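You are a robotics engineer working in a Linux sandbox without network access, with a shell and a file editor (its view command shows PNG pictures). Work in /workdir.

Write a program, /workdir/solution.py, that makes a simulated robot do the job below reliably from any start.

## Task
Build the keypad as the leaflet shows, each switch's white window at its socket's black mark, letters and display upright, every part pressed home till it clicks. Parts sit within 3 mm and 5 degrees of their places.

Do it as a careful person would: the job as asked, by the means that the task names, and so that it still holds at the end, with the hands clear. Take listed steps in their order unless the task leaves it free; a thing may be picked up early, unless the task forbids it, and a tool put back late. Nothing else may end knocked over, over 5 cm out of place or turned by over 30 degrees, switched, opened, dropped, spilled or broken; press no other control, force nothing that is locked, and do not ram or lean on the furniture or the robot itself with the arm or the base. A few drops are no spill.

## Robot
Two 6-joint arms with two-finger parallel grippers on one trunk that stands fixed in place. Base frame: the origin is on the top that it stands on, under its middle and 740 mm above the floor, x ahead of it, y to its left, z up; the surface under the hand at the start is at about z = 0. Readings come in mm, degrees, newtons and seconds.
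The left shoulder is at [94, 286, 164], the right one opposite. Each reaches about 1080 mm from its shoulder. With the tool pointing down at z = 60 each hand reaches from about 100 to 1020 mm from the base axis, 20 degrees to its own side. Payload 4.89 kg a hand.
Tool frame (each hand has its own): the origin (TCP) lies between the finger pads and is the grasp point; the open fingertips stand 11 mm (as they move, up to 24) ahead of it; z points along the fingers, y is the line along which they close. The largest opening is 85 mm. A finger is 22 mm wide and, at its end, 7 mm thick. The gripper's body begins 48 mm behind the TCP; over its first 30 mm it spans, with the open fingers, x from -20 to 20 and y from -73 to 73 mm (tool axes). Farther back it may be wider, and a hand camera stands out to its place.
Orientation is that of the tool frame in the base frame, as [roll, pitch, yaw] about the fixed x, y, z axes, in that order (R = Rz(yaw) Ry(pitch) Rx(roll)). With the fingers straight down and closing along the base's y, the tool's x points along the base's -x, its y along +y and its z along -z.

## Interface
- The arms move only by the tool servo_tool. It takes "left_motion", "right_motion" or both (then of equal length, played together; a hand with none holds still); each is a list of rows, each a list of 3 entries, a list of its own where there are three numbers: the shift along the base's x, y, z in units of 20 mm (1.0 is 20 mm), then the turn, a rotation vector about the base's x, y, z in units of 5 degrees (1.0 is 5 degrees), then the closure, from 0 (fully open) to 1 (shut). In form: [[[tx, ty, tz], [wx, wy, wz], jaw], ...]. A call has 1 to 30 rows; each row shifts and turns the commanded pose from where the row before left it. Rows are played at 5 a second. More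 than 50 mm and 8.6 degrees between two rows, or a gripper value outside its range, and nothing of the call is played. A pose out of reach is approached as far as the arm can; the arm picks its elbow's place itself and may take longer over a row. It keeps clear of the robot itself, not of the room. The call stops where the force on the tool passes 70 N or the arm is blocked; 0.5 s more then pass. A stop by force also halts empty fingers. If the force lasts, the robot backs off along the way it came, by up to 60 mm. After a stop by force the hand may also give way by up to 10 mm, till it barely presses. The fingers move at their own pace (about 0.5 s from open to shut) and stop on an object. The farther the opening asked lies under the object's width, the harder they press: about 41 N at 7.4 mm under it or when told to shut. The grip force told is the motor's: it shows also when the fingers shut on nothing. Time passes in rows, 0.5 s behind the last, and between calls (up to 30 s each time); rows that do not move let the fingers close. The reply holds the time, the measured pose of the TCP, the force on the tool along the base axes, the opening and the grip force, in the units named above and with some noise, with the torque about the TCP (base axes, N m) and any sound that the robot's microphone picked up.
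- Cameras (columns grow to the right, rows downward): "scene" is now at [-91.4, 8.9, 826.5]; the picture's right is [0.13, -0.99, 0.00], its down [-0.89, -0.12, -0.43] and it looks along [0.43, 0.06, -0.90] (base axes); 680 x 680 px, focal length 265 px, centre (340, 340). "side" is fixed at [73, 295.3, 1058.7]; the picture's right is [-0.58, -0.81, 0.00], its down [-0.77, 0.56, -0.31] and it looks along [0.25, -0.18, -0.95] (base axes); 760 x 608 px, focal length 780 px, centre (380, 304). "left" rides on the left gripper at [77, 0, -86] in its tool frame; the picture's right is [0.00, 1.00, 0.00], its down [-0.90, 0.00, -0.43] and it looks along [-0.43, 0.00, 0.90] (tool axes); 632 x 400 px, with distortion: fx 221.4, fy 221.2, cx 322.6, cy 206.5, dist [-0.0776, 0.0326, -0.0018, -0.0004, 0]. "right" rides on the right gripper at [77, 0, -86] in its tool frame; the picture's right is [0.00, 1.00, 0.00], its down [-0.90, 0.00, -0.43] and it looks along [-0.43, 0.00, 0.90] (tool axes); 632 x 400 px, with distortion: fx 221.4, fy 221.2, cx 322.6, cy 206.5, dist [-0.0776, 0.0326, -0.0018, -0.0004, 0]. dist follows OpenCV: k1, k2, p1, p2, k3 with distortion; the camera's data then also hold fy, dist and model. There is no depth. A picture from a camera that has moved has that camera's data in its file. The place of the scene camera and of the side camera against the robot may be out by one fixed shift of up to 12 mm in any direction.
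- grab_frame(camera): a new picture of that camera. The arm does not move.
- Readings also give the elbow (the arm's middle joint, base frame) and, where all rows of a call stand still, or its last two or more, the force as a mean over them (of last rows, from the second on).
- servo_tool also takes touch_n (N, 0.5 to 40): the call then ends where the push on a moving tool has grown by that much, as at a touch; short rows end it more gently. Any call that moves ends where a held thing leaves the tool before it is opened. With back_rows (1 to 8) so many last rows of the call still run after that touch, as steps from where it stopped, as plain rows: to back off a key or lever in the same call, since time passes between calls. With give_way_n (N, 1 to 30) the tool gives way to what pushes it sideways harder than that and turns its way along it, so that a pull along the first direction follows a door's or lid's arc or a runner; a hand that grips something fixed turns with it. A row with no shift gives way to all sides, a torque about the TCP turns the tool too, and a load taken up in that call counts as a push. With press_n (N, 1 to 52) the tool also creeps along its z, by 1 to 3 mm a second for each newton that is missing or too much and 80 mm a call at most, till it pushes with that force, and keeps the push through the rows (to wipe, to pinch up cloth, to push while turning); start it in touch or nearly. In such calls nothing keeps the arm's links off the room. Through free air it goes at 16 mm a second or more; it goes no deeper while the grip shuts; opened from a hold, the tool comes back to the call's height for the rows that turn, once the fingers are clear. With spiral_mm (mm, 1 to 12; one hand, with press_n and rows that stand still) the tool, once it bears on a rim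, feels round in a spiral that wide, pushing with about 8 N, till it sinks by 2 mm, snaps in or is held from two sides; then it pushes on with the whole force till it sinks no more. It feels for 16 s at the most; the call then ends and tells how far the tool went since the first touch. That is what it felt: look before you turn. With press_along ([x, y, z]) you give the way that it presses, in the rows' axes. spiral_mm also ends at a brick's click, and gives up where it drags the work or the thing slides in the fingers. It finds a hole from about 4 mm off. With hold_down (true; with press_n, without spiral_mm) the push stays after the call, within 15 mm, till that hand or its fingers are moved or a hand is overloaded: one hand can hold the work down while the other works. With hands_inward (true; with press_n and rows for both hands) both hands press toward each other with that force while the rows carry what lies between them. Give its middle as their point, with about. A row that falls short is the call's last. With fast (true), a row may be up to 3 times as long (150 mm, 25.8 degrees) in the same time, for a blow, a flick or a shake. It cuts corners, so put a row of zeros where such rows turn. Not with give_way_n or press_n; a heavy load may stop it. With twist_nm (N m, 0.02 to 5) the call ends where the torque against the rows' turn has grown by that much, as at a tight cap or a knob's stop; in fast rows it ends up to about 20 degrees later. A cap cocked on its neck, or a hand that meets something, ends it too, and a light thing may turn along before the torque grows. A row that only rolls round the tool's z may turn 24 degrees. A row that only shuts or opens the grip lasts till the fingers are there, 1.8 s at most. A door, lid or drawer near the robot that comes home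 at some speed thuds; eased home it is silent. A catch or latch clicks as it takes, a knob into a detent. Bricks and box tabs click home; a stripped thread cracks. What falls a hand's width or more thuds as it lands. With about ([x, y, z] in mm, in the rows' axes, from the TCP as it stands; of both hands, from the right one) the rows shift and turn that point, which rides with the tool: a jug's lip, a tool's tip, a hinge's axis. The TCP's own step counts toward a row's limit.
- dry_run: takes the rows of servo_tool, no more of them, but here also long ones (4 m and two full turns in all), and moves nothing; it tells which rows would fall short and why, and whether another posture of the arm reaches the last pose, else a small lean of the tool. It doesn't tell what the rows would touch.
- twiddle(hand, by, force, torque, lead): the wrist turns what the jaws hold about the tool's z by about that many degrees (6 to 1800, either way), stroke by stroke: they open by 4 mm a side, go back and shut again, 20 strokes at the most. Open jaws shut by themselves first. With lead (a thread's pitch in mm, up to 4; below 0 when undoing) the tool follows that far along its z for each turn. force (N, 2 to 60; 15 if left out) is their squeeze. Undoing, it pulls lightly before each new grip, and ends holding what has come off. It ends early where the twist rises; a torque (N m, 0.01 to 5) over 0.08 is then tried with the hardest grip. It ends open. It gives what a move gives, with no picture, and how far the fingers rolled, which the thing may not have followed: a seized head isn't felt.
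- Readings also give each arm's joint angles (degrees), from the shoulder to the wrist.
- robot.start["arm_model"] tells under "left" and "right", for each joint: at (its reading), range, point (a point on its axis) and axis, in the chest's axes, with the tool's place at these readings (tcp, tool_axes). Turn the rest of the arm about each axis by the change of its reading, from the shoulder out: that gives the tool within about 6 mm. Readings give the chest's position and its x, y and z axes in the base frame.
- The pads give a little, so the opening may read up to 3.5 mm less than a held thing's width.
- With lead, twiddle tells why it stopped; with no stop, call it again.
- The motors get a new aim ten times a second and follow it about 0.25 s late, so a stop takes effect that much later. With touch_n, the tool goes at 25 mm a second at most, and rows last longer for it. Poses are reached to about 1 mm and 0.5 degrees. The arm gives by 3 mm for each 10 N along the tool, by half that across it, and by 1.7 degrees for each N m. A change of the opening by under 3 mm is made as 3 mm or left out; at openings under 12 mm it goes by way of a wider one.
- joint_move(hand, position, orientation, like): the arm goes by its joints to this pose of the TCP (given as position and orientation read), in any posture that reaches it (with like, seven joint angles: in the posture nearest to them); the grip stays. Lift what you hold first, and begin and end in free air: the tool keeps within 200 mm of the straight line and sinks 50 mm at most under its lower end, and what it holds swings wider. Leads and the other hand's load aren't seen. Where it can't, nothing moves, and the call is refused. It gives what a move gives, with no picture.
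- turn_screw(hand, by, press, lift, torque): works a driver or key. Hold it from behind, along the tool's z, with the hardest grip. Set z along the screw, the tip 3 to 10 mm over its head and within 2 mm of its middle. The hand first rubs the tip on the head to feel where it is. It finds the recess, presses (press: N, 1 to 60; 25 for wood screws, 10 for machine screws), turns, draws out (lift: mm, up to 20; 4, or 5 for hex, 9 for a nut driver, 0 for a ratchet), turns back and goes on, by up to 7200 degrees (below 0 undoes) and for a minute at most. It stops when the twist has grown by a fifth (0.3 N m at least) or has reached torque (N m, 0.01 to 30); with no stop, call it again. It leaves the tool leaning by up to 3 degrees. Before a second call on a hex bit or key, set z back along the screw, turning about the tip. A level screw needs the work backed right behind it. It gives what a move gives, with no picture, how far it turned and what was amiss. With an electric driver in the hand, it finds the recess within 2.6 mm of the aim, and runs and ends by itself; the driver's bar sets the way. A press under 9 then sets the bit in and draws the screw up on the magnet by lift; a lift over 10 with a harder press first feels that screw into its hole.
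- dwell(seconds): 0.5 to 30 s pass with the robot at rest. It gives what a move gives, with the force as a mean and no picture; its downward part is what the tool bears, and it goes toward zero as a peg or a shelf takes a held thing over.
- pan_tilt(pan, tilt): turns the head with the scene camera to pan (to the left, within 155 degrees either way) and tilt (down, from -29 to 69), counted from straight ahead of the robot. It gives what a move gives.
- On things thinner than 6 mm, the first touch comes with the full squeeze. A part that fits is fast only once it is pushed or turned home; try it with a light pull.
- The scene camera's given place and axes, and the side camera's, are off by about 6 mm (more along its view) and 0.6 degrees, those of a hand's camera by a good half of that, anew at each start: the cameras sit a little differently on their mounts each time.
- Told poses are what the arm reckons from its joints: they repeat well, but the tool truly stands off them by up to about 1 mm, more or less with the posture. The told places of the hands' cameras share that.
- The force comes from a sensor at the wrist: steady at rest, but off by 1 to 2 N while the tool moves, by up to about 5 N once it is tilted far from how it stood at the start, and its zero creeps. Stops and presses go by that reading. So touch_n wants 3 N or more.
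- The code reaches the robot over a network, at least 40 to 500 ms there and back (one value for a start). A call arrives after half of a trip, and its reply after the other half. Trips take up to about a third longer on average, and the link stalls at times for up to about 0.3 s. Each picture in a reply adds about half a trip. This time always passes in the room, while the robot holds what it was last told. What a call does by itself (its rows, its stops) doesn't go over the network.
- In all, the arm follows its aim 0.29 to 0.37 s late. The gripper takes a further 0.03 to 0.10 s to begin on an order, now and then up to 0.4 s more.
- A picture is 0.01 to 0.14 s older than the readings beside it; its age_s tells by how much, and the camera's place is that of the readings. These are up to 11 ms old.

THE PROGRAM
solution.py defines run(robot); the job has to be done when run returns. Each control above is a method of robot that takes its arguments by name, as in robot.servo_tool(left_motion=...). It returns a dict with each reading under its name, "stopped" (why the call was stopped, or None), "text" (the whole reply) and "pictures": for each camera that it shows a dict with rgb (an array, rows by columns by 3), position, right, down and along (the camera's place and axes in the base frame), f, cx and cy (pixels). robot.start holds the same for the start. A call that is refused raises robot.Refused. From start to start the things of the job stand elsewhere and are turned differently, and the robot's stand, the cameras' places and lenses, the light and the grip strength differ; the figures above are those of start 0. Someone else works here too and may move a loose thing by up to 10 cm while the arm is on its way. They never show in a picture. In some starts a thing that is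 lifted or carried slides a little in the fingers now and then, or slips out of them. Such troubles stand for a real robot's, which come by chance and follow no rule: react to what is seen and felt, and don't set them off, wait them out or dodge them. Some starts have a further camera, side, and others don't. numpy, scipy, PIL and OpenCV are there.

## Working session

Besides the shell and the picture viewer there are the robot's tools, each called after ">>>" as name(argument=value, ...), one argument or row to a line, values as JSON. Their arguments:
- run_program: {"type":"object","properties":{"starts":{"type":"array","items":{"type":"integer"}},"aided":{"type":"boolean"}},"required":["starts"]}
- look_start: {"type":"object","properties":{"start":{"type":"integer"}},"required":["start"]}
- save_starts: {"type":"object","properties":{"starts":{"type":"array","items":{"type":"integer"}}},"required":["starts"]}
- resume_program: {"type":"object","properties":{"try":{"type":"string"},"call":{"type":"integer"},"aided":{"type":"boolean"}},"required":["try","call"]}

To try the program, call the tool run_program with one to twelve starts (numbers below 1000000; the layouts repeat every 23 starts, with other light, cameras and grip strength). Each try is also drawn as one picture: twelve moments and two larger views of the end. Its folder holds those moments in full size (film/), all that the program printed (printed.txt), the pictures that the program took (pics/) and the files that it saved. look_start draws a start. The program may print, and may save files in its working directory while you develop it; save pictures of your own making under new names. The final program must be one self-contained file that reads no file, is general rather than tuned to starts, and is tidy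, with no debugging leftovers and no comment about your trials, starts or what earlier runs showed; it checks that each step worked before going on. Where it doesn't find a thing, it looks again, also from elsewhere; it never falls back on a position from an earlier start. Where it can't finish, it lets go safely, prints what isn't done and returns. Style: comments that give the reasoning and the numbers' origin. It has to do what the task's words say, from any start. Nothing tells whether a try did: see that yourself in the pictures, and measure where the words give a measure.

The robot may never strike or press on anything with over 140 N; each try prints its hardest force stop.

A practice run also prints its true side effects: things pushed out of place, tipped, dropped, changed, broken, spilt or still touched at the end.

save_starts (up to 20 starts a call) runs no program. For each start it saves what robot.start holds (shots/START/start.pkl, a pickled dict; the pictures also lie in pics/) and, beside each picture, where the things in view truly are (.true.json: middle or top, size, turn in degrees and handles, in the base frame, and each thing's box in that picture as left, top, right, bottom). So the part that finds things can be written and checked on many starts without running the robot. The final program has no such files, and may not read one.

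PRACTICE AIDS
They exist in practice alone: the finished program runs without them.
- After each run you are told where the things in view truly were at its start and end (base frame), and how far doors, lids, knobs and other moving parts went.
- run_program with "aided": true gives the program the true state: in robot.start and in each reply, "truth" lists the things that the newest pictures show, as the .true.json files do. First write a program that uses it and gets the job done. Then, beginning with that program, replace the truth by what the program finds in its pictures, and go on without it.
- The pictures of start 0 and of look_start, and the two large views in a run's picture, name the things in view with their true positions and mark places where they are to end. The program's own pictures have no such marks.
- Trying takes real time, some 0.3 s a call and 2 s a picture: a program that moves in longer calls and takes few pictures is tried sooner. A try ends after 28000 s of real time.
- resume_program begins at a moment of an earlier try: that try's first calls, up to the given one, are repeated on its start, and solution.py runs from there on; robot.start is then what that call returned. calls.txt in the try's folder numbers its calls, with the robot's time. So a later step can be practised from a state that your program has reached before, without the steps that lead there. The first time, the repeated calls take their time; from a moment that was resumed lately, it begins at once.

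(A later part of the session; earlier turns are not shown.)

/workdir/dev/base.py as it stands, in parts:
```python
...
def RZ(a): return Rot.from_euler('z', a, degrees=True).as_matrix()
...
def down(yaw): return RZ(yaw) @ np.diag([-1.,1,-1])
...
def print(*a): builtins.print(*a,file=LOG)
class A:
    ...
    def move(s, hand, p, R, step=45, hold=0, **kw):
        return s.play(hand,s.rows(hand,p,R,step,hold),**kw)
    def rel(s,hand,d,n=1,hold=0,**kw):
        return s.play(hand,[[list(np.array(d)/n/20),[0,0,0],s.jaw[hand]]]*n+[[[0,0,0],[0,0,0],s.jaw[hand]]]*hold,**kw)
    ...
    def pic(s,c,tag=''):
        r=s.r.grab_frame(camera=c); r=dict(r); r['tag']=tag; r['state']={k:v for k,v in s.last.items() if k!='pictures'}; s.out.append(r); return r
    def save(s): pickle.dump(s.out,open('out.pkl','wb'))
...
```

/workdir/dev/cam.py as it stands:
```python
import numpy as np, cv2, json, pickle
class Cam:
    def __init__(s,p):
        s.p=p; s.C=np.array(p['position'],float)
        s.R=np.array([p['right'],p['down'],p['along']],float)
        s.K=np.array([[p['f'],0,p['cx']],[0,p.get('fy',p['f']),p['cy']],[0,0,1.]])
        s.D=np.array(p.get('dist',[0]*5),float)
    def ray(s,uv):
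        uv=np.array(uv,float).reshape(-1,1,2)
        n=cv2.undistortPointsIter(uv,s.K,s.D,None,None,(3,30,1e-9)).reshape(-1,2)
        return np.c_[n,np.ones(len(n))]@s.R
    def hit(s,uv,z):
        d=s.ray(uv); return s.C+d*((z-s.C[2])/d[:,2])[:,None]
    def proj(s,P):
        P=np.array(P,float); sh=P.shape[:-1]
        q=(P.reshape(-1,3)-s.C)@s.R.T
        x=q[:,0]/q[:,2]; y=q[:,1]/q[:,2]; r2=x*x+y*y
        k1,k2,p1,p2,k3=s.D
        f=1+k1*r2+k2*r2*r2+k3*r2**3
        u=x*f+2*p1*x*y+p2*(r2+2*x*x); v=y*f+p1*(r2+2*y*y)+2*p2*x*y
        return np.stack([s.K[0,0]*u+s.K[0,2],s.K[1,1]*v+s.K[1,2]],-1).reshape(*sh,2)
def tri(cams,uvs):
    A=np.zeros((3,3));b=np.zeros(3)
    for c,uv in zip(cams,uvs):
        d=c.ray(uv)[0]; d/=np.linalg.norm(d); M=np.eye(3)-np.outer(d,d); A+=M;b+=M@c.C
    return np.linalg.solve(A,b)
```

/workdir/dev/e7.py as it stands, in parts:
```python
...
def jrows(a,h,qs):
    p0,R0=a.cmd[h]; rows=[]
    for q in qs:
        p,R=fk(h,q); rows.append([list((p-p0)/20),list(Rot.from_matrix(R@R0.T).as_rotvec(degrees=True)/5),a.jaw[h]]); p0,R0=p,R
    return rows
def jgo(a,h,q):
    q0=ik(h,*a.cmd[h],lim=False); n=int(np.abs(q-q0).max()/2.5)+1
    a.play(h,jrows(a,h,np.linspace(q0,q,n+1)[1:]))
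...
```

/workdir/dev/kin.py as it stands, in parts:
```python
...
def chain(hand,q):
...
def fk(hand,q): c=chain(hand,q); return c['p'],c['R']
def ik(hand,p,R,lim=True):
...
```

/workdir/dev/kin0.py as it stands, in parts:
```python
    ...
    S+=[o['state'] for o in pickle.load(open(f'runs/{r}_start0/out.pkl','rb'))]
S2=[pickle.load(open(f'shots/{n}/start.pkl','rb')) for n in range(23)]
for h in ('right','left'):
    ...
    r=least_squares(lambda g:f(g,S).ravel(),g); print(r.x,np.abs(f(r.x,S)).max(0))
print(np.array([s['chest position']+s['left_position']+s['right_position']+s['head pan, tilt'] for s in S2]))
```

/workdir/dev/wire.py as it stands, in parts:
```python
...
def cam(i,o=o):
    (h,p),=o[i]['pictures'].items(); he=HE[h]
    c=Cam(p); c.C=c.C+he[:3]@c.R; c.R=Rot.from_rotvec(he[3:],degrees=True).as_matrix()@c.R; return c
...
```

View /workdir/tmp/a.png

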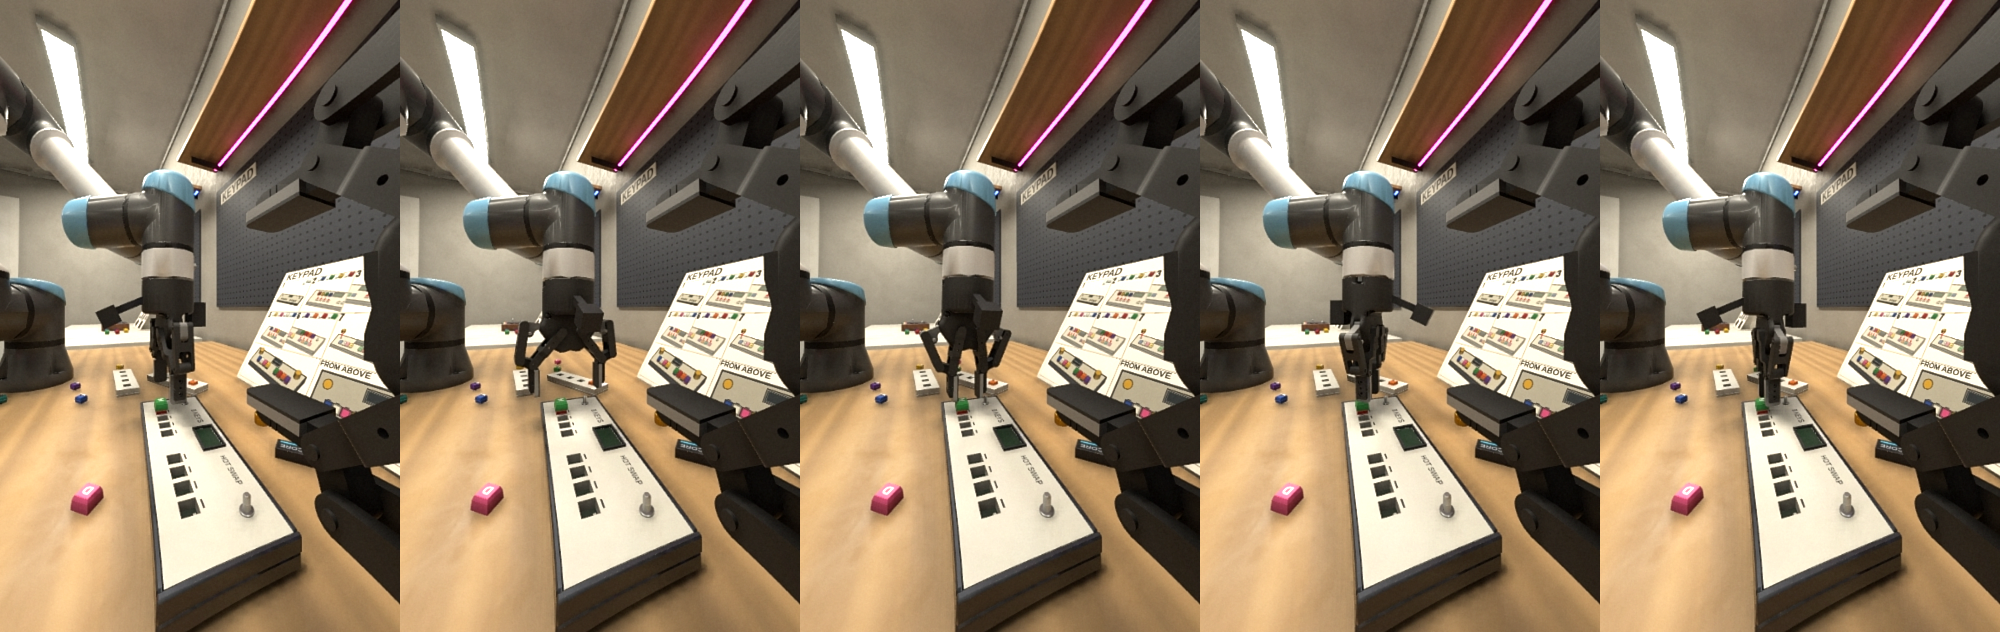

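```bash
cd /workdir
cat > dev/w3.py <<'E'
from wire import *
o=pickle.load(open('runs/013_start0/out.pkl','rb'))
I=[i for i,r in enumerate(o) if r['tag'].startswith('hand')]
def pl(i,O,eu,ev,ur,vr,s):
    U,V=np.meshgrid(np.arange(ur[0],ur[1],1/s),np.arange(vr[1],vr[0],-1/s)); c=cam(i,o)
    uv=c.proj(np.array(O)+U[...,None]*np.array(eu)+V[...,None]*np.array(ev)).astype(np.float32)
    im=(255*(cv2.remap(c.p['rgb'],uv[...,0],uv[...,1],cv2.INTER_CUBIC)/255.)**.55).astype(np.uint8)[...,::-1].copy()
    for u in range(-200,200,20):
        x=int((u-ur[0])*s); cv2.line(im,(x,0),(x,im.shape[0]),(0,255,0) if u==0 else (150,150,255),1); cv2.putText(im,str(u),(x+2,14),0,.35,(0,0,0))
    for v in range(-20,400,20):
        y=int((vr[1]-v)*s); cv2.line(im,(0,y),(im.shape[1],y),(150,150,255)); cv2.putText(im,str(v),(2,y-2),0,.35,(0,0,0))
    return im
cv2.imwrite('tmp/a.png',np.hstack([pl(I[k],[290,110,60],[1,0,0],[0,0,1],(-170 if k==0 else -90,90),(-30,320),2.6) for k in (0,1,2)]))
E
python3 dev/w3.py
```

```text
(no output)
```

View /workdir/tmp/a.png

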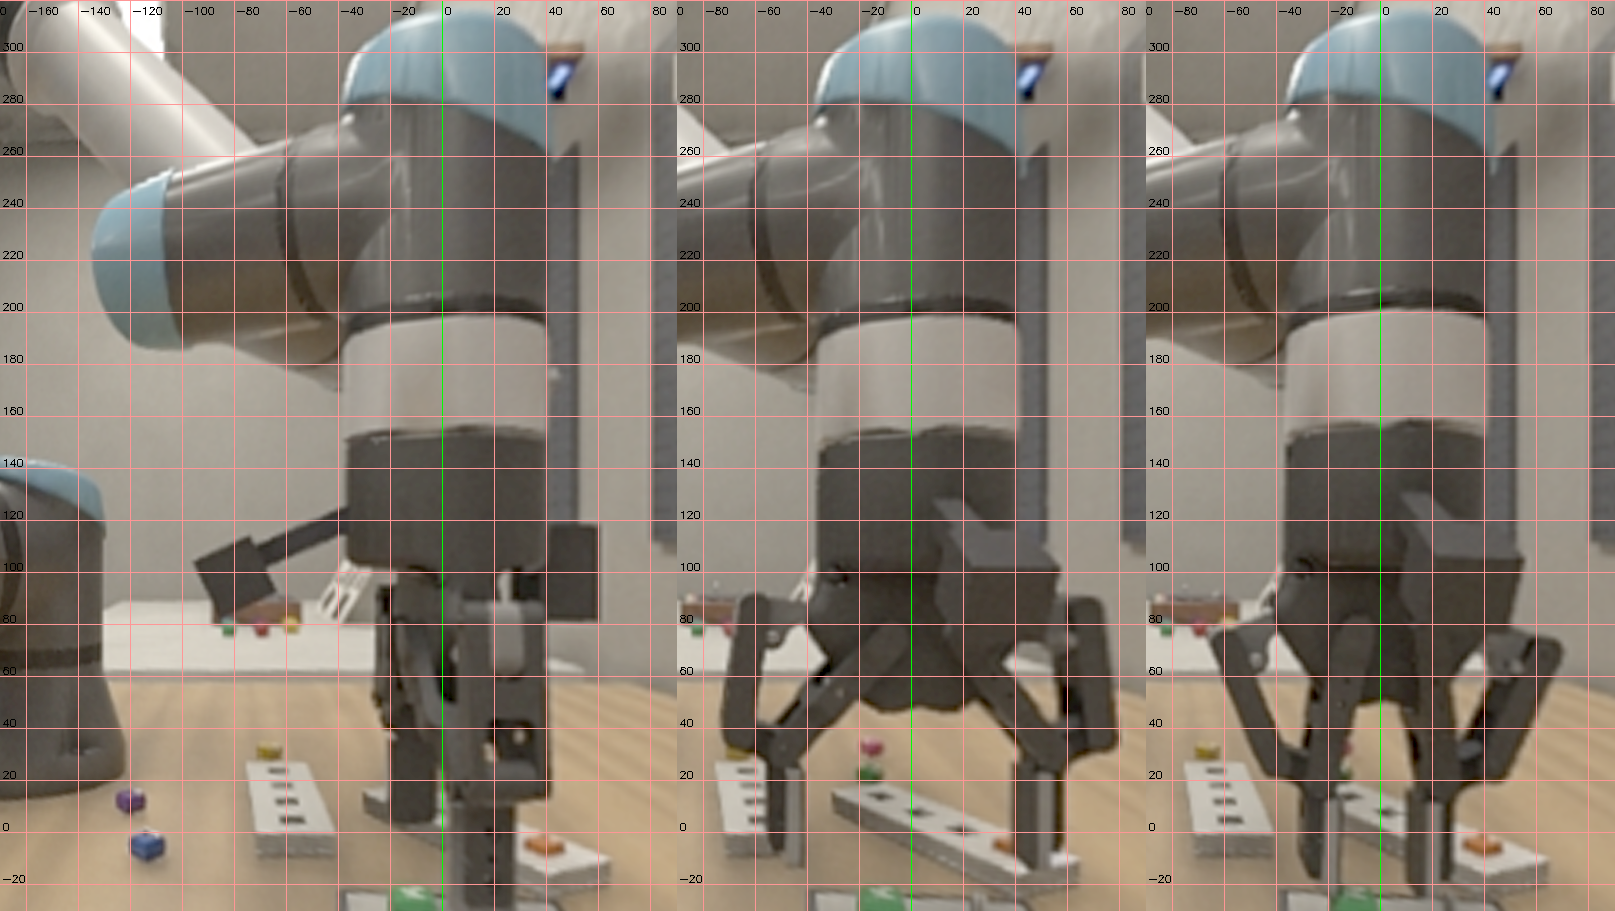

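```bash
cd /workdir && cat > dev/col0.py <<'E'
from kin import *
import pickle,re
np.set_printoptions(precision=0,suppress=True,linewidth=160)
P=pickle.load(open('runs/013_start0/probes.pkl','rb'))
def hand(w):
    t=np.interp(w,[0,16,30,45,60,85],[23.9,24.3,23.6,21.8,18.9,10.9]); h=w/2
    G={'fing':[(x,s*(h+5),t-z,6) for x in(-6,6) for s in(1,-1) for z in (5,17,29)],
       'knuck':[(0,s*(h+17),t-50,20) for s in(1,-1)]+[(0,s*(42+w/8),-72,22) for s in(1,-1)]+[(0,0,-75,30)],
       'body':[(0,0,-z,41) for z in (115,145,175,205,240,280)],
       'cam':[(80,0,-98,19),(55,0,-112,10)],'blk':[(-47,0,-100,23)]}
    return {k:np.array(v,float) for k,v in G.items()}
def seg(P,a,b):
    t=np.clip((P-a)@(b-a)/((b-a)@(b-a)),0,1); return np.linalg.norm(P-a-t[:,None]*(b-a),axis=1)
def feats(q):
    c=chain('right',q); H=hand(30); out={}
    G={k:(c['p']+v[:,:3]@c['R'].T,v[:,3]) for k,v in H.items()}
    G['wrist']=(np.array([c['W1'],(c['W1']+c['W'])/2,c['F']]),42)
    caps={'base':(np.array([60,-420,0.]),c['S']),'sh':(c['S'],c['S2']),'up':(c['S2'],c['E2']),'post':(np.zeros(3),np.array([0,0,300.]))}
    for k,(p,r) in G.items():
        for n,(a,b) in caps.items(): out[k+'-'+n]=(seg(p,a,b)-r).min()
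    return out
ok=[];bad=[]
for i,(qs,d) in enumerate(P):
    m=re.search(r'\(row (\d+):',d['text']); k=int(m[1])-1 if m else len(qs)
    ok+=[feats(q) for q in qs[:k]]
    if m: bad.append((i,feats(qs[k]),qs[k]))
keys=list(ok[0]); A=np.array([[f[k] for k in keys] for f in ok]); mn=A.min(0)
print({k:int(v) for k,v in zip(keys,mn)})
B=np.array([[f[k] for k in keys] for i,f,q in bad])-mn
import collections
print(np.percentile(B.min(1),[10,50,75,90,95,100]))
for j,k in enumerate(keys):
    s=B.argmin(1)==j
    if s.any(): print(k,s.sum(),np.percentile(B.min(1)[s],[10,50,90,100]))
print(sum(i>=300 for i,f,q in bad))
for (i,f,q),b in zip(bad,B):
    if b.min()>15: print(i,q,keys[b.argmin()],b.min().round(),fk('right',q)[0])
E
python3 dev/col0.py
```

```text
{'fing-base': 76, 'fing-sh': 89, 'fing-up': 89, 'fing-post': 50, 'knuck-base': 94, 'knuck-sh': 80, 'knuck-up': 82, 'knuck-post': 14, 'body-base': 122, 'body-sh': 91, 'body-up': 95, 'body-post': -28, 'cam-base': 84, 'cam-sh': 64, 'cam-up': 78, 'cam-post': 4, 'blk-base': 92, 'blk-sh': 66, 'blk-up': 81, 'blk-post': 32, 'wrist-base': 108, 'wrist-sh': 108, 'wrist-up': 96, 'wrist-post': -28}
[-7.  0.  6. 16. 21. 43.]
fing-base 14 [ 7. 15. 20. 24.]
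fing-sh 1 [-22. -22. -22. -22.]
fing-up 2 [-7. -5. -3. -3.]
fing-post 28 [-11.  -2.   6.  15.]
knuck-base 12 [-6. -2.  8. 13.]
knuck-sh 7 [-7. -2.  3.  4.]
knuck-up 28 [-7.  1.  8. 32.]
knuck-post 11 [-5.  9. 17. 28.]
body-post 13 [-4.  3. 26. 35.]
cam-base 2 [-2.  0.  2.  3.]
cam-sh 2 [-6.  4. 14. 16.]
cam-up 33 [-6. -1.  6. 14.]
cam-post 8 [-6. 10. 18. 23.]
blk-base 1 [4. 4. 4. 4.]
blk-up 8 [-6. -3.  1.  2.]
wrist-base 1 [-5. -5. -5. -5.]
wrist-sh 20 [-7. -4. -1. -0.]
wrist-up 6 [1. 1. 2. 2.]
wrist-post 18 [-3.  9. 28. 43.]
76
15 [ 76. -12. 149.  98. 111. 148.] fing-base 24.0 [  42. -294.   55.]
42 [-54. -14. 150.  95. 104. -15.] fing-base 16.0 [ 176. -452.   53.]
59 [ 31.  -1. 145.  91. 104. -10.] fing-base 20.0 [ 107. -303.   51.]
67 [ 76.   1. 140. 103. 118. -23.] body-post 27.0 [  88. -219.   55.]
74 [ 33.   2. 145.  94. 109. 166.] fing-base 20.0 [ 121. -315.   44.]
93 [-40.  -6. 148.  98. 117. -22.] fing-base 20.0 [ 169. -484.   54.]
99 [-74.  -2. 145.  91. 105. 165.] fing-base 16.0 [ 156. -494.   52.]
115 [ 76.  -0. 139. 108. 118. -34.] body-post 23.0 [  98. -188.   60.]
143 [-45. -54. 143.  89.  90.  51.] knuck-up 32.0 [ 261. -429.  182.]
152 [ 33. -13. 151.  98. 104. -14.] cam-sh 16.0 [  99. -304.   45.]
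231 [ 38. -10. 150.  98. 107. 157.] fing-base 20.0 [ 102. -308.   44.]
248 [-51. -54. 144.  90.  90.  74.] knuck-up 22.0 [ 258. -450.  175.]
310 [ 76.  27. 131. 179. 132.  48.] body-post 16.0 [209.  54.  46.]
315 [ 70.   6. 137. 135. 103. 121.] cam-post 15.0 [102. -66.  26.]
317 [ 78.  22. 113. 131. 104. -68.] wrist-post 25.0 [90. 99. 35.]
321 [ 74.  12. 124.  98. 107. 144.] cam-post 15.0 [  82. -114.   54.]
353 [ 80.  20. 112. 124. 101. 123.] wrist-post 20.0 [62. 85. 47.]
364 [  74.   32.  142.  200.  128. -105.] body-post 35.0 [196.  -2.   7.]
365 [  73.   14.  154.  193.  104. -150.] knuck-post 17.0 [101. -38.  27.]
368 [ 79.  28. 111. 120. 130.  92.] wrist-post 43.0 [175.  61.  38.]
379 [ 80.  30. 112. 134. 135.  84.] wrist-post 36.0 [187.  93.  38.]
385 [ 79.  20. 113. 132.  90.  51.] wrist-post 17.0 [ 27. 127.  58.]
387 [ 74.  19. 119. 101. 115. 119.] cam-post 23.0 [126. -77.  39.]
395 [ 75.  25. 132. 158. 135. -76.] wrist-post 19.0 [210.  -6.  23.]
397 [ 55.  39. 146. 224.  56. 133.] knuck-post 28.0 [91. 93. 12.]
```

```bash
cd /workdir && cat > dev/e8.py <<'E'
def aim(C,T,roll=0):
    a=np.array(T,float)-C; a/=np.linalg.norm(a); r=np.cross(a,[0,0,1.]); r/=np.linalg.norm(r); d=np.cross(a,r)
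    Rc=np.c_[r,d,a]@RZ(roll); K=np.array([[0,1,0],[-.9032,0,-.4293],[-.4293,0,.9032]]); R=Rc@K
    return np.array(C)-R@[77,0,-86],R
def run(robot):
    a=A(robot)
    a.move('left',[420,420,380],down(0)); a.move('right',[400,-150,380],down(0))
    for h,C,T,roll in [('right',(300,-330,330),(0,0,100),180),('right',(200,-300,250),(0,0,100),180),('right',(380,-60,300),(0,0,100),180),('right',(520,-420,300),(600,-150,100),0),('right',(600,-450,250),(600,-150,100),0),
                   ('left',(200,300,260),(0,0,100),180),('left',(550,480,300),(600,250,100),0),('left',(640,500,250),(600,250,100),0)]:
        for rl in (roll,roll+90,roll-90,roll+180):
            p,R=aim(C,T,rl); q=ik(h,p,R)
            if q is None: continue
            q0=ik(h,*a.cmd[h],lim=False); d=robot.dry_run(**{h+'_motion':jrows(a,h,np.linspace(q0,q,20)[1:])})
            if 'every row is in reach' in d: jgo(a,h,q); a.rel(h,[0,0,0]); a.pic(h,'v'); print(h,C,rl,q); break
        if C==(600,-450,250): a.move(h,[450,-500,380],down(0))
    a.save()
E
sed -n '1,/^def run/p' dev/e7.py | head -n -1 > dev/j.py; cat dev/base.py dev/kin.py dev/j.py dev/e8.py > solution.py
```

```text
(no output)
```

>>> run_program(
  starts=[0],
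)

```text
start 0: the program ran to its end; ended at 97 s after 44 calls; force stops 0; side effects: none; picture: runs/014_start0/film.png
truly, at the start (base frame, mm): keypad case middle [287.0, 22.0, 18.0], turned -97.0 degrees; key switch middle [468.0, 333.0, 9.0], turned -165.0 degrees; key switch middle [247.0, 447.0, 9.0], turned -139.0 degrees; key switch middle [337.0, 383.0, 9.0], turned -139.0 degrees; key switch middle [374.0, 218.0, 15.0], turned -64.0 degrees; key switch middle [357.0, 465.0, 9.0], turned 24.0 degrees; score display middle [398.0, -28.0, 6.0], turned 128.0 degrees; tall keycap middle [376.0, -368.0, 6.0], turned 51.0 degrees; tall keycap middle [93.0, -243.0, 6.0], turned -40.0 degrees; tall keycap middle [189.0, 7.0, 6.0], turned 138.0 degrees; tall keycap middle [304.0, -260.0, 6.0], turned 76.0 degrees; tall keycap middle [539.0, -240.0, 6.0], turned -153.0 degrees; tall keycap middle [304.0, -300.0, 6.0], turned 132.0 degrees; tall keycap middle [236.0, -279.0, 6.0], turned 11.0 degrees; tall keycap middle [103.0, -61.0, 6.0], turned -8.0 degrees; volume knob middle [416.0, 50.0, 8.0], turned 14.0 degrees
truly, at the end (base frame, mm): keypad case middle [287.0, 22.0, 18.0], turned -97.0 degrees; key switch middle [468.0, 333.0, 9.0], turned -165.0 degrees; key switch middle [247.0, 447.0, 9.0], turned -139.0 degrees; key switch middle [337.0, 383.0, 9.0], turned -139.0 degrees; key switch middle [167.0, 240.0, 9.0], turned -48.0 degrees; key switch middle [150.0, 319.0, 9.0], turned -55.0 degrees; key switch middle [374.0, 218.0, 15.0], turned -64.0 degrees; key switch middle [36.0, 295.0, 9.0], turned 113.0 degrees; key switch middle [357.0, 465.0, 9.0], turned 24.0 degrees; score display middle [398.0, -28.0, 6.0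], turned 128.0 degrees; tall keycap middle [376.0, -368.0, 6.0], turned 51.0 degrees; tall keycap middle [93.0, -243.0, 6.0], turned -40.0 degrees; tall keycap middle [189.0, 7.0, 6.0], turned 138.0 degrees; tall keycap middle [304.0, -260.0, 6.0], turned 76.0 degrees; tall keycap middle [539.0, -240.0, 6.0], turned -153.0 degrees; tall keycap middle [304.0, -300.0, 6.0], turned 132.0 degrees
```

```bash
cd /workdir && cat runs/014_start0/log.txt && python3 -c "
import pickle,cv2,numpy as np
o=pickle.load(open('runs/014_start0/out.pkl','rb'))
ims=[(255*(list(r['pictures'].values())[0]['rgb'][...,::-1]/255.)**.7).astype(np.uint8) for r in o]
while len(ims)%3: ims.append(ims[0]*0)
cv2.imwrite('tmp/a.png',np.vstack([np.hstack(ims[k:k+3]) for k in range(0,len(ims),3)]))"
```

```text
right (300, -330, 330) 180 [ -15.71  -34.24  118.43   51.33   71.26 -153.56]
right (200, -300, 250) 270 [ -3.97 -10.27 130.64  52.59  66.56 -70.65]
right (380, -60, 300) 180 [  29.67    1.28   98.58   69.28   67.87 -147.48]
right (520, -420, 300) 0 [-38.83   9.58 118.38  62.77  24.34  22.84]
right (600, -450, 250) 0 [-32.71  34.5   92.93  39.54  32.72   1.78]
left (200, 300, 260) 90 [ -3.82 -11.61 129.74  51.62  66.83 -69.51]
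left (550, 480, 300) 0 [-41.86  15.91 108.04  62.32  32.84  24.4 ]
left (640, 500, 250) 0 [-33.51  41.86  77.79  37.34  42.86   5.65]
```

View /workdir/tmp/a.png

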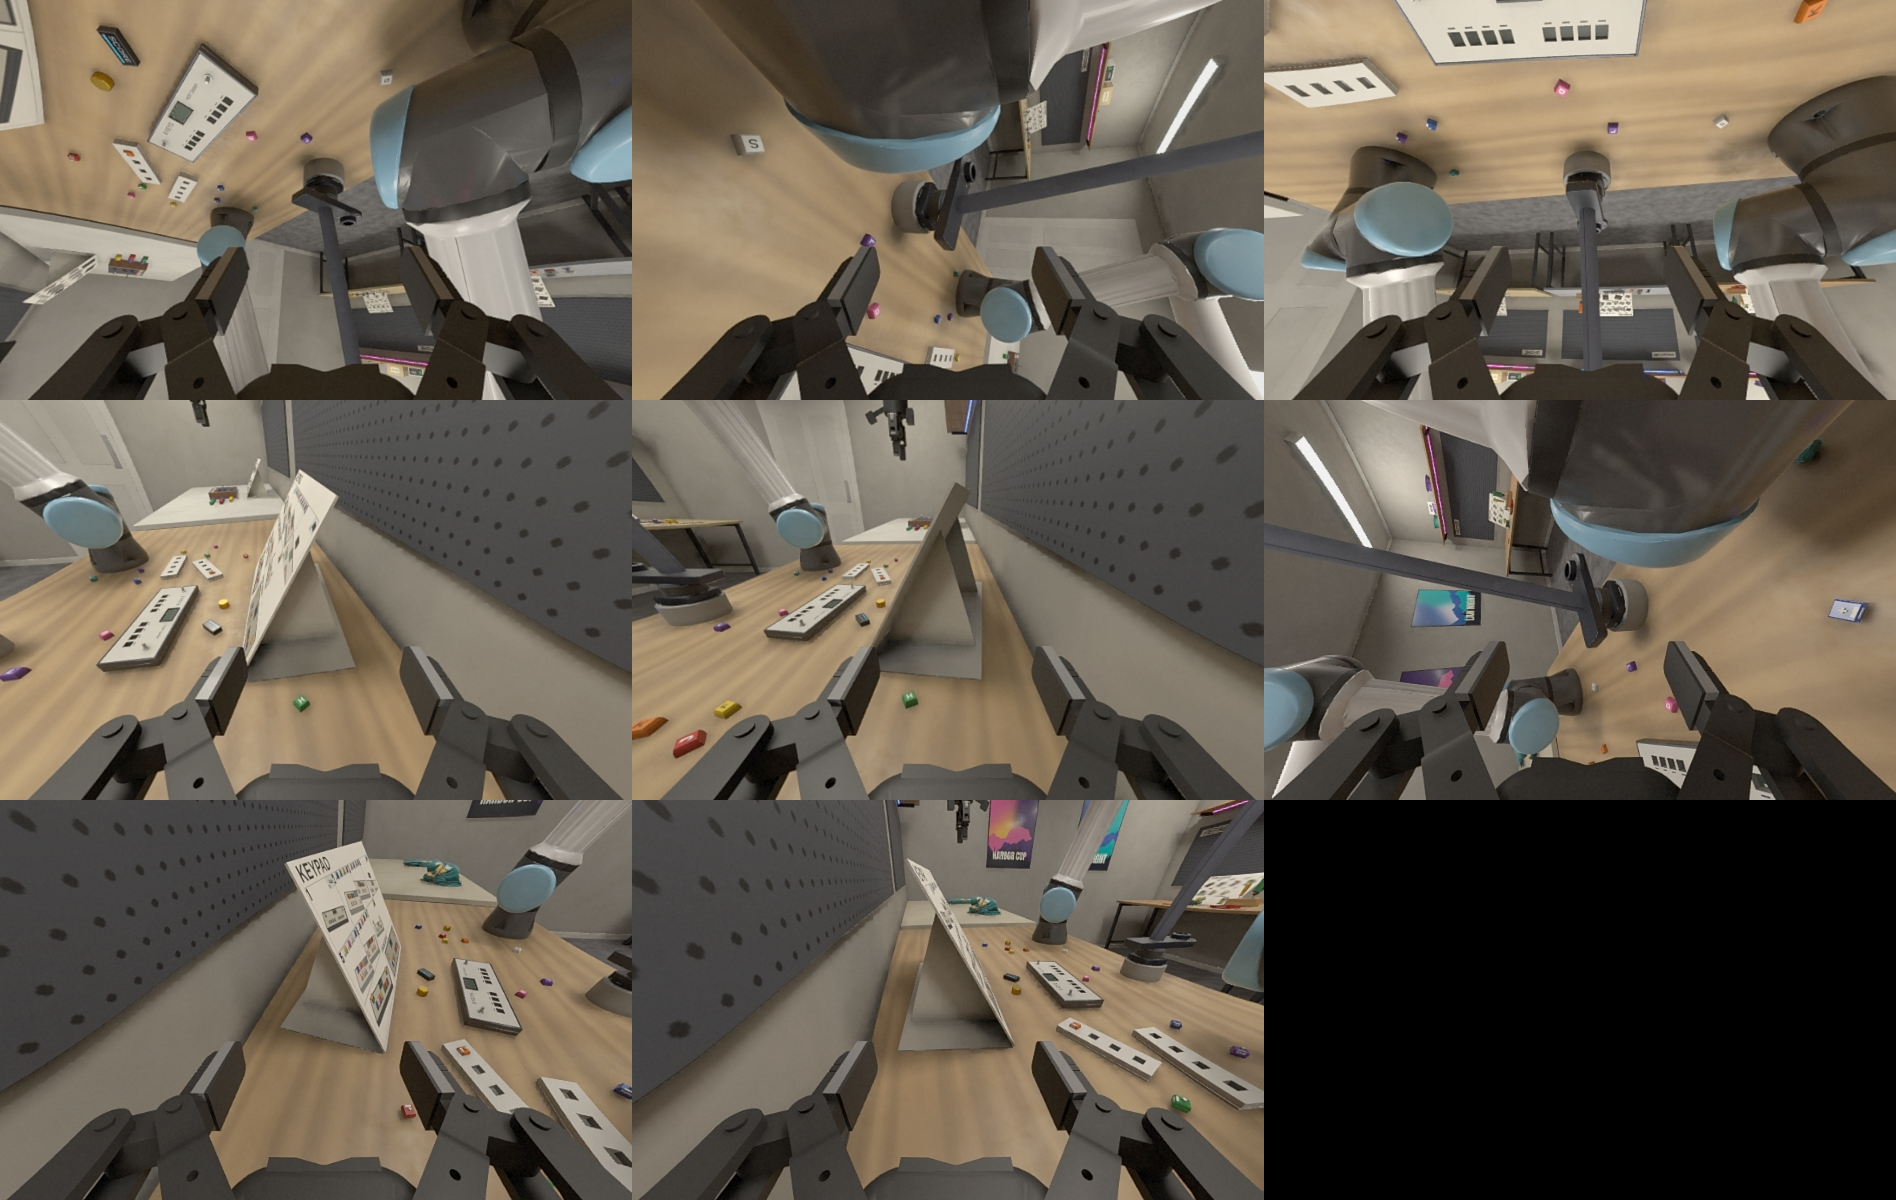

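```bash
cd /workdir && cat > dev/w4.py <<'E'
from wire import *
o=pickle.load(open('runs/014_start0/out.pkl','rb'))
def pl(i,O,eu,ev,ur,vr,s,st=20):
    U,V=np.meshgrid(np.arange(ur[0],ur[1],1/s),np.arange(vr[1],vr[0],-1/s)); c=cam(i,o)
    uv=c.proj(np.array(O)+U[...,None]*np.array(eu)+V[...,None]*np.array(ev)).astype(np.float32)
    im=(255*(cv2.remap(c.p['rgb'],uv[...,0],uv[...,1],cv2.INTER_CUBIC)/255.)**.55).astype(np.uint8)[...,::-1].copy()
    for u in range(-200,200,st):
        x=int((u-ur[0])*s); cv2.line(im,(x,0),(x,im.shape[0]),(0,255,0) if u==0 else (150,150,255),1); cv2.putText(im,str(u),(x+2,14),0,.35,(0,0,0))
    for v in range(-20,600,st):
        y=int((vr[1]-v)*s); cv2.line(im,(0,y),(im.shape[1],y),(150,150,255)); cv2.putText(im,str(v),(2,y-2),0,.35,(0,0,0))
    return im
cv2.imwrite('tmp/a.png',np.hstack([pl(1,[0,0,0],[1,0,0],[0,0,1],(-140,120),(-30,400),2),pl(5,[0,0,0],[1,0,0],[0,0,1],(-140,120),(-30,400),2),pl(2,[0,0,0],[0,1,0],[0,0,1],(-100,100),(-30,400),2)]))
C=[cam(i,o) for i in range(8)]
print('top left',tri([C[6],C[7],C[3]],[(287,62),(275,59),(301,70)]),'top right',tri([C[3],C[4],C[6]],[(337,88),(326,83),(363,42)]))
print('bottom left',C[6].hit([386,251],0),C[7].hit([382,246],0),'rear left',C[6].hit([281,228],0),C[7].hit([266,249],0),'rear right',C[3].hit([355,267],0),C[4].hit([350,278],0),C[4].hit([243,271],0))
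print('edge',C[3].hit([[400,275],[540,398]],0),C[7].hit([[247,220],[265,140]],0))
print('peg',tri([C[3],C[4]],[(296,116),(336,107)]))
for n in range(23):
    s=pickle.load(open(f'shots/{n}/start.pkl','rb')); print(s['head pan, tilt'],s['pictures']['scene']['position'],end='; ')
o=pickle.load(open('runs/011_start0/out.pkl','rb')); print([(r['pictures']['scene']['position']) for r in o if r['tag']=='head'])
E
python3 dev/w4.py
```

```text
top left [647.08 210.86 264.66] top right [ 598.24 -194.1   265.34]
bottom left [[495.18 229.96   0.  ]] [[496.21 235.04   0.  ]] rear left [[687.02 215.06   0.  ]] [[688.69 210.36   0.  ]] rear right [[ 640.35 -199.05    0.  ]] [[ 641.95 -196.99    0.  ]] [[ 472.55 -182.06    0.  ]]
edge [[ 704.7  -236.44    0.  ]
 [ 759.97 -418.92    0.  ]] [[ 730.96  116.98    0.  ]
 [ 734.23 -528.01    0.  ]]
peg [604.5  -36.7  222.14]
[7.4, 64.4] [-91.4   8.9 826.5]; [4.7, 59.5] [-83.9   6.3 832.8]; [2.1, 63.5] [-89.6   2.5 827.6]; [1.5, 64.4] [-90.8   1.7 826.6]; [12.0, 67.5] [-97.   13.4 822.9]; [-3.8, 58.9] [-83.   -5.1 833.6]; [8.1, 64.5] [-91.7   9.7 826.4]; [8.1, 66.9] [-95.4   9.2 823.6]; [-6.0, 56.3] [-79.8  -8.4 837.1]; [5.5, 58.2] [-82.2   7.4 834.6]; [-0.1, 68.8] [-97.6  -0.2 821.6]; [-4.2, 59.7] [-84.3  -5.5 832.5]; [-8.3, 68.9] [-98.5  -9.  821.4]; [5.2, 68.0] [-96.7   5.8 822.4]; [7.6, 62.8] [-89.1   9.5 828.4]; [-6.0, 65.6] [-93.   -7.1 825.1]; [7.4, 70.9] [-101.6    7.6  819.3]; [-8.9, 62.8] [-89.3 -11.1 828.5]; [12.9, 56.6] [-81.8  17.9 836.7]; [-14.2, 61.3] [-88.4 -18.2 830.4]; [10.0, 63.6] [-90.7  12.2 827.5]; [-18.5, 59.3] [-87.4 -24.3 832.9]; [0.9, 66.6] [-94.2   1.  823.9]; [array([-253.7,  -54.3,  889.9]), array([-159.8, -108.3,  889.9]), array([-159.9,  108.3,  889.9]), array([-253.8,   54.2,  889.9])]
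```

View /workdir/tmp/a.png

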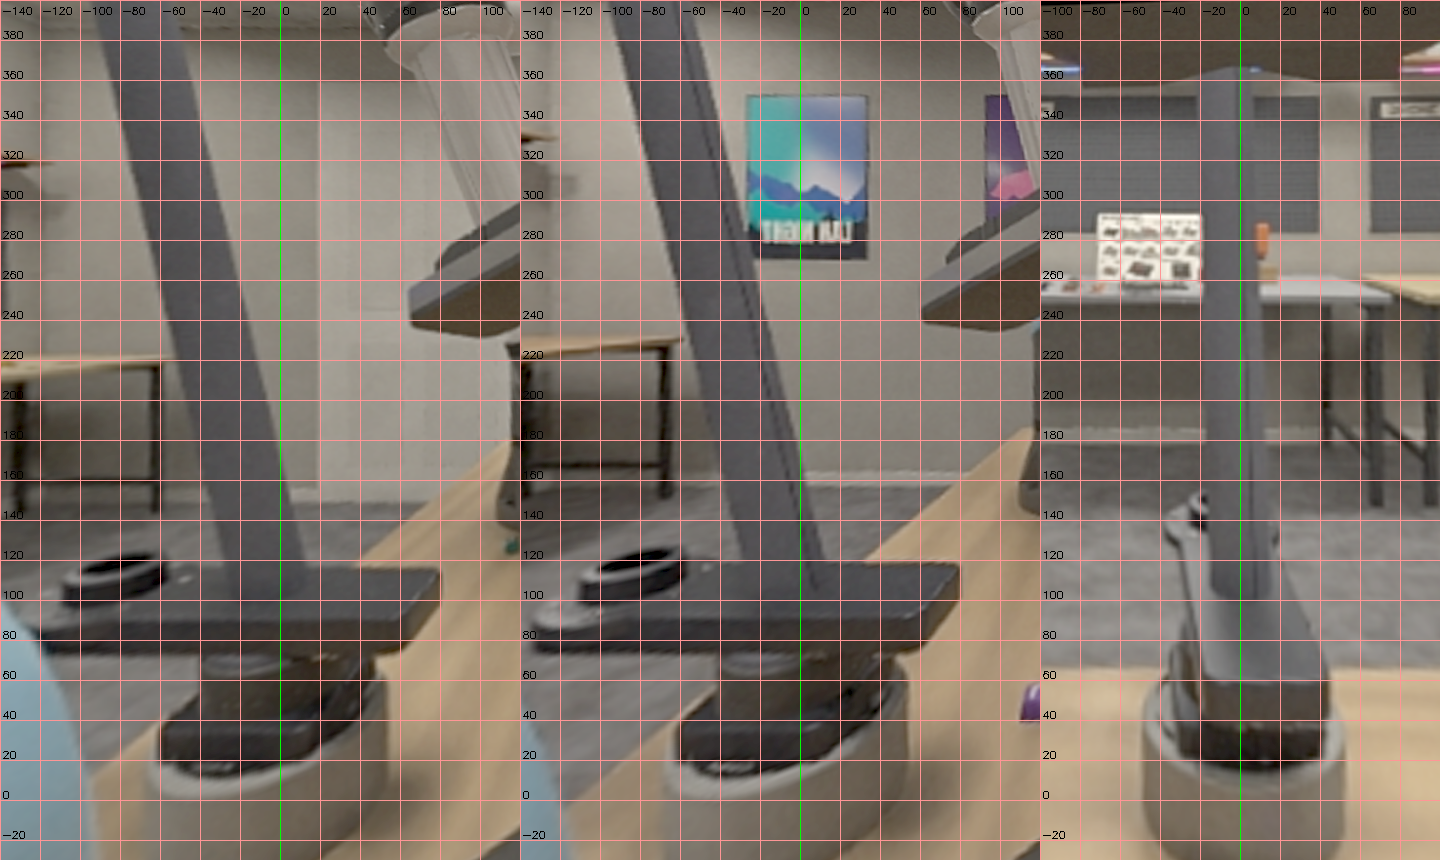

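```bash
cd /workdir
python3 -c "
import cv2,numpy as np
ims=[cv2.resize(cv2.imread(f'shots/{n}/pics/000_scene.png')[150:520,70:610],None,fx=.9,fy=.9,interpolation=cv2.INTER_AREA) for n in (1,3,4,5,8,9,10,12,16,18,19,21)]
cv2.imwrite('tmp/a.png',np.vstack([np.hstack(ims[k:k+4]) for k in range(0,12,4)]))"
```

```text
(no output)
```

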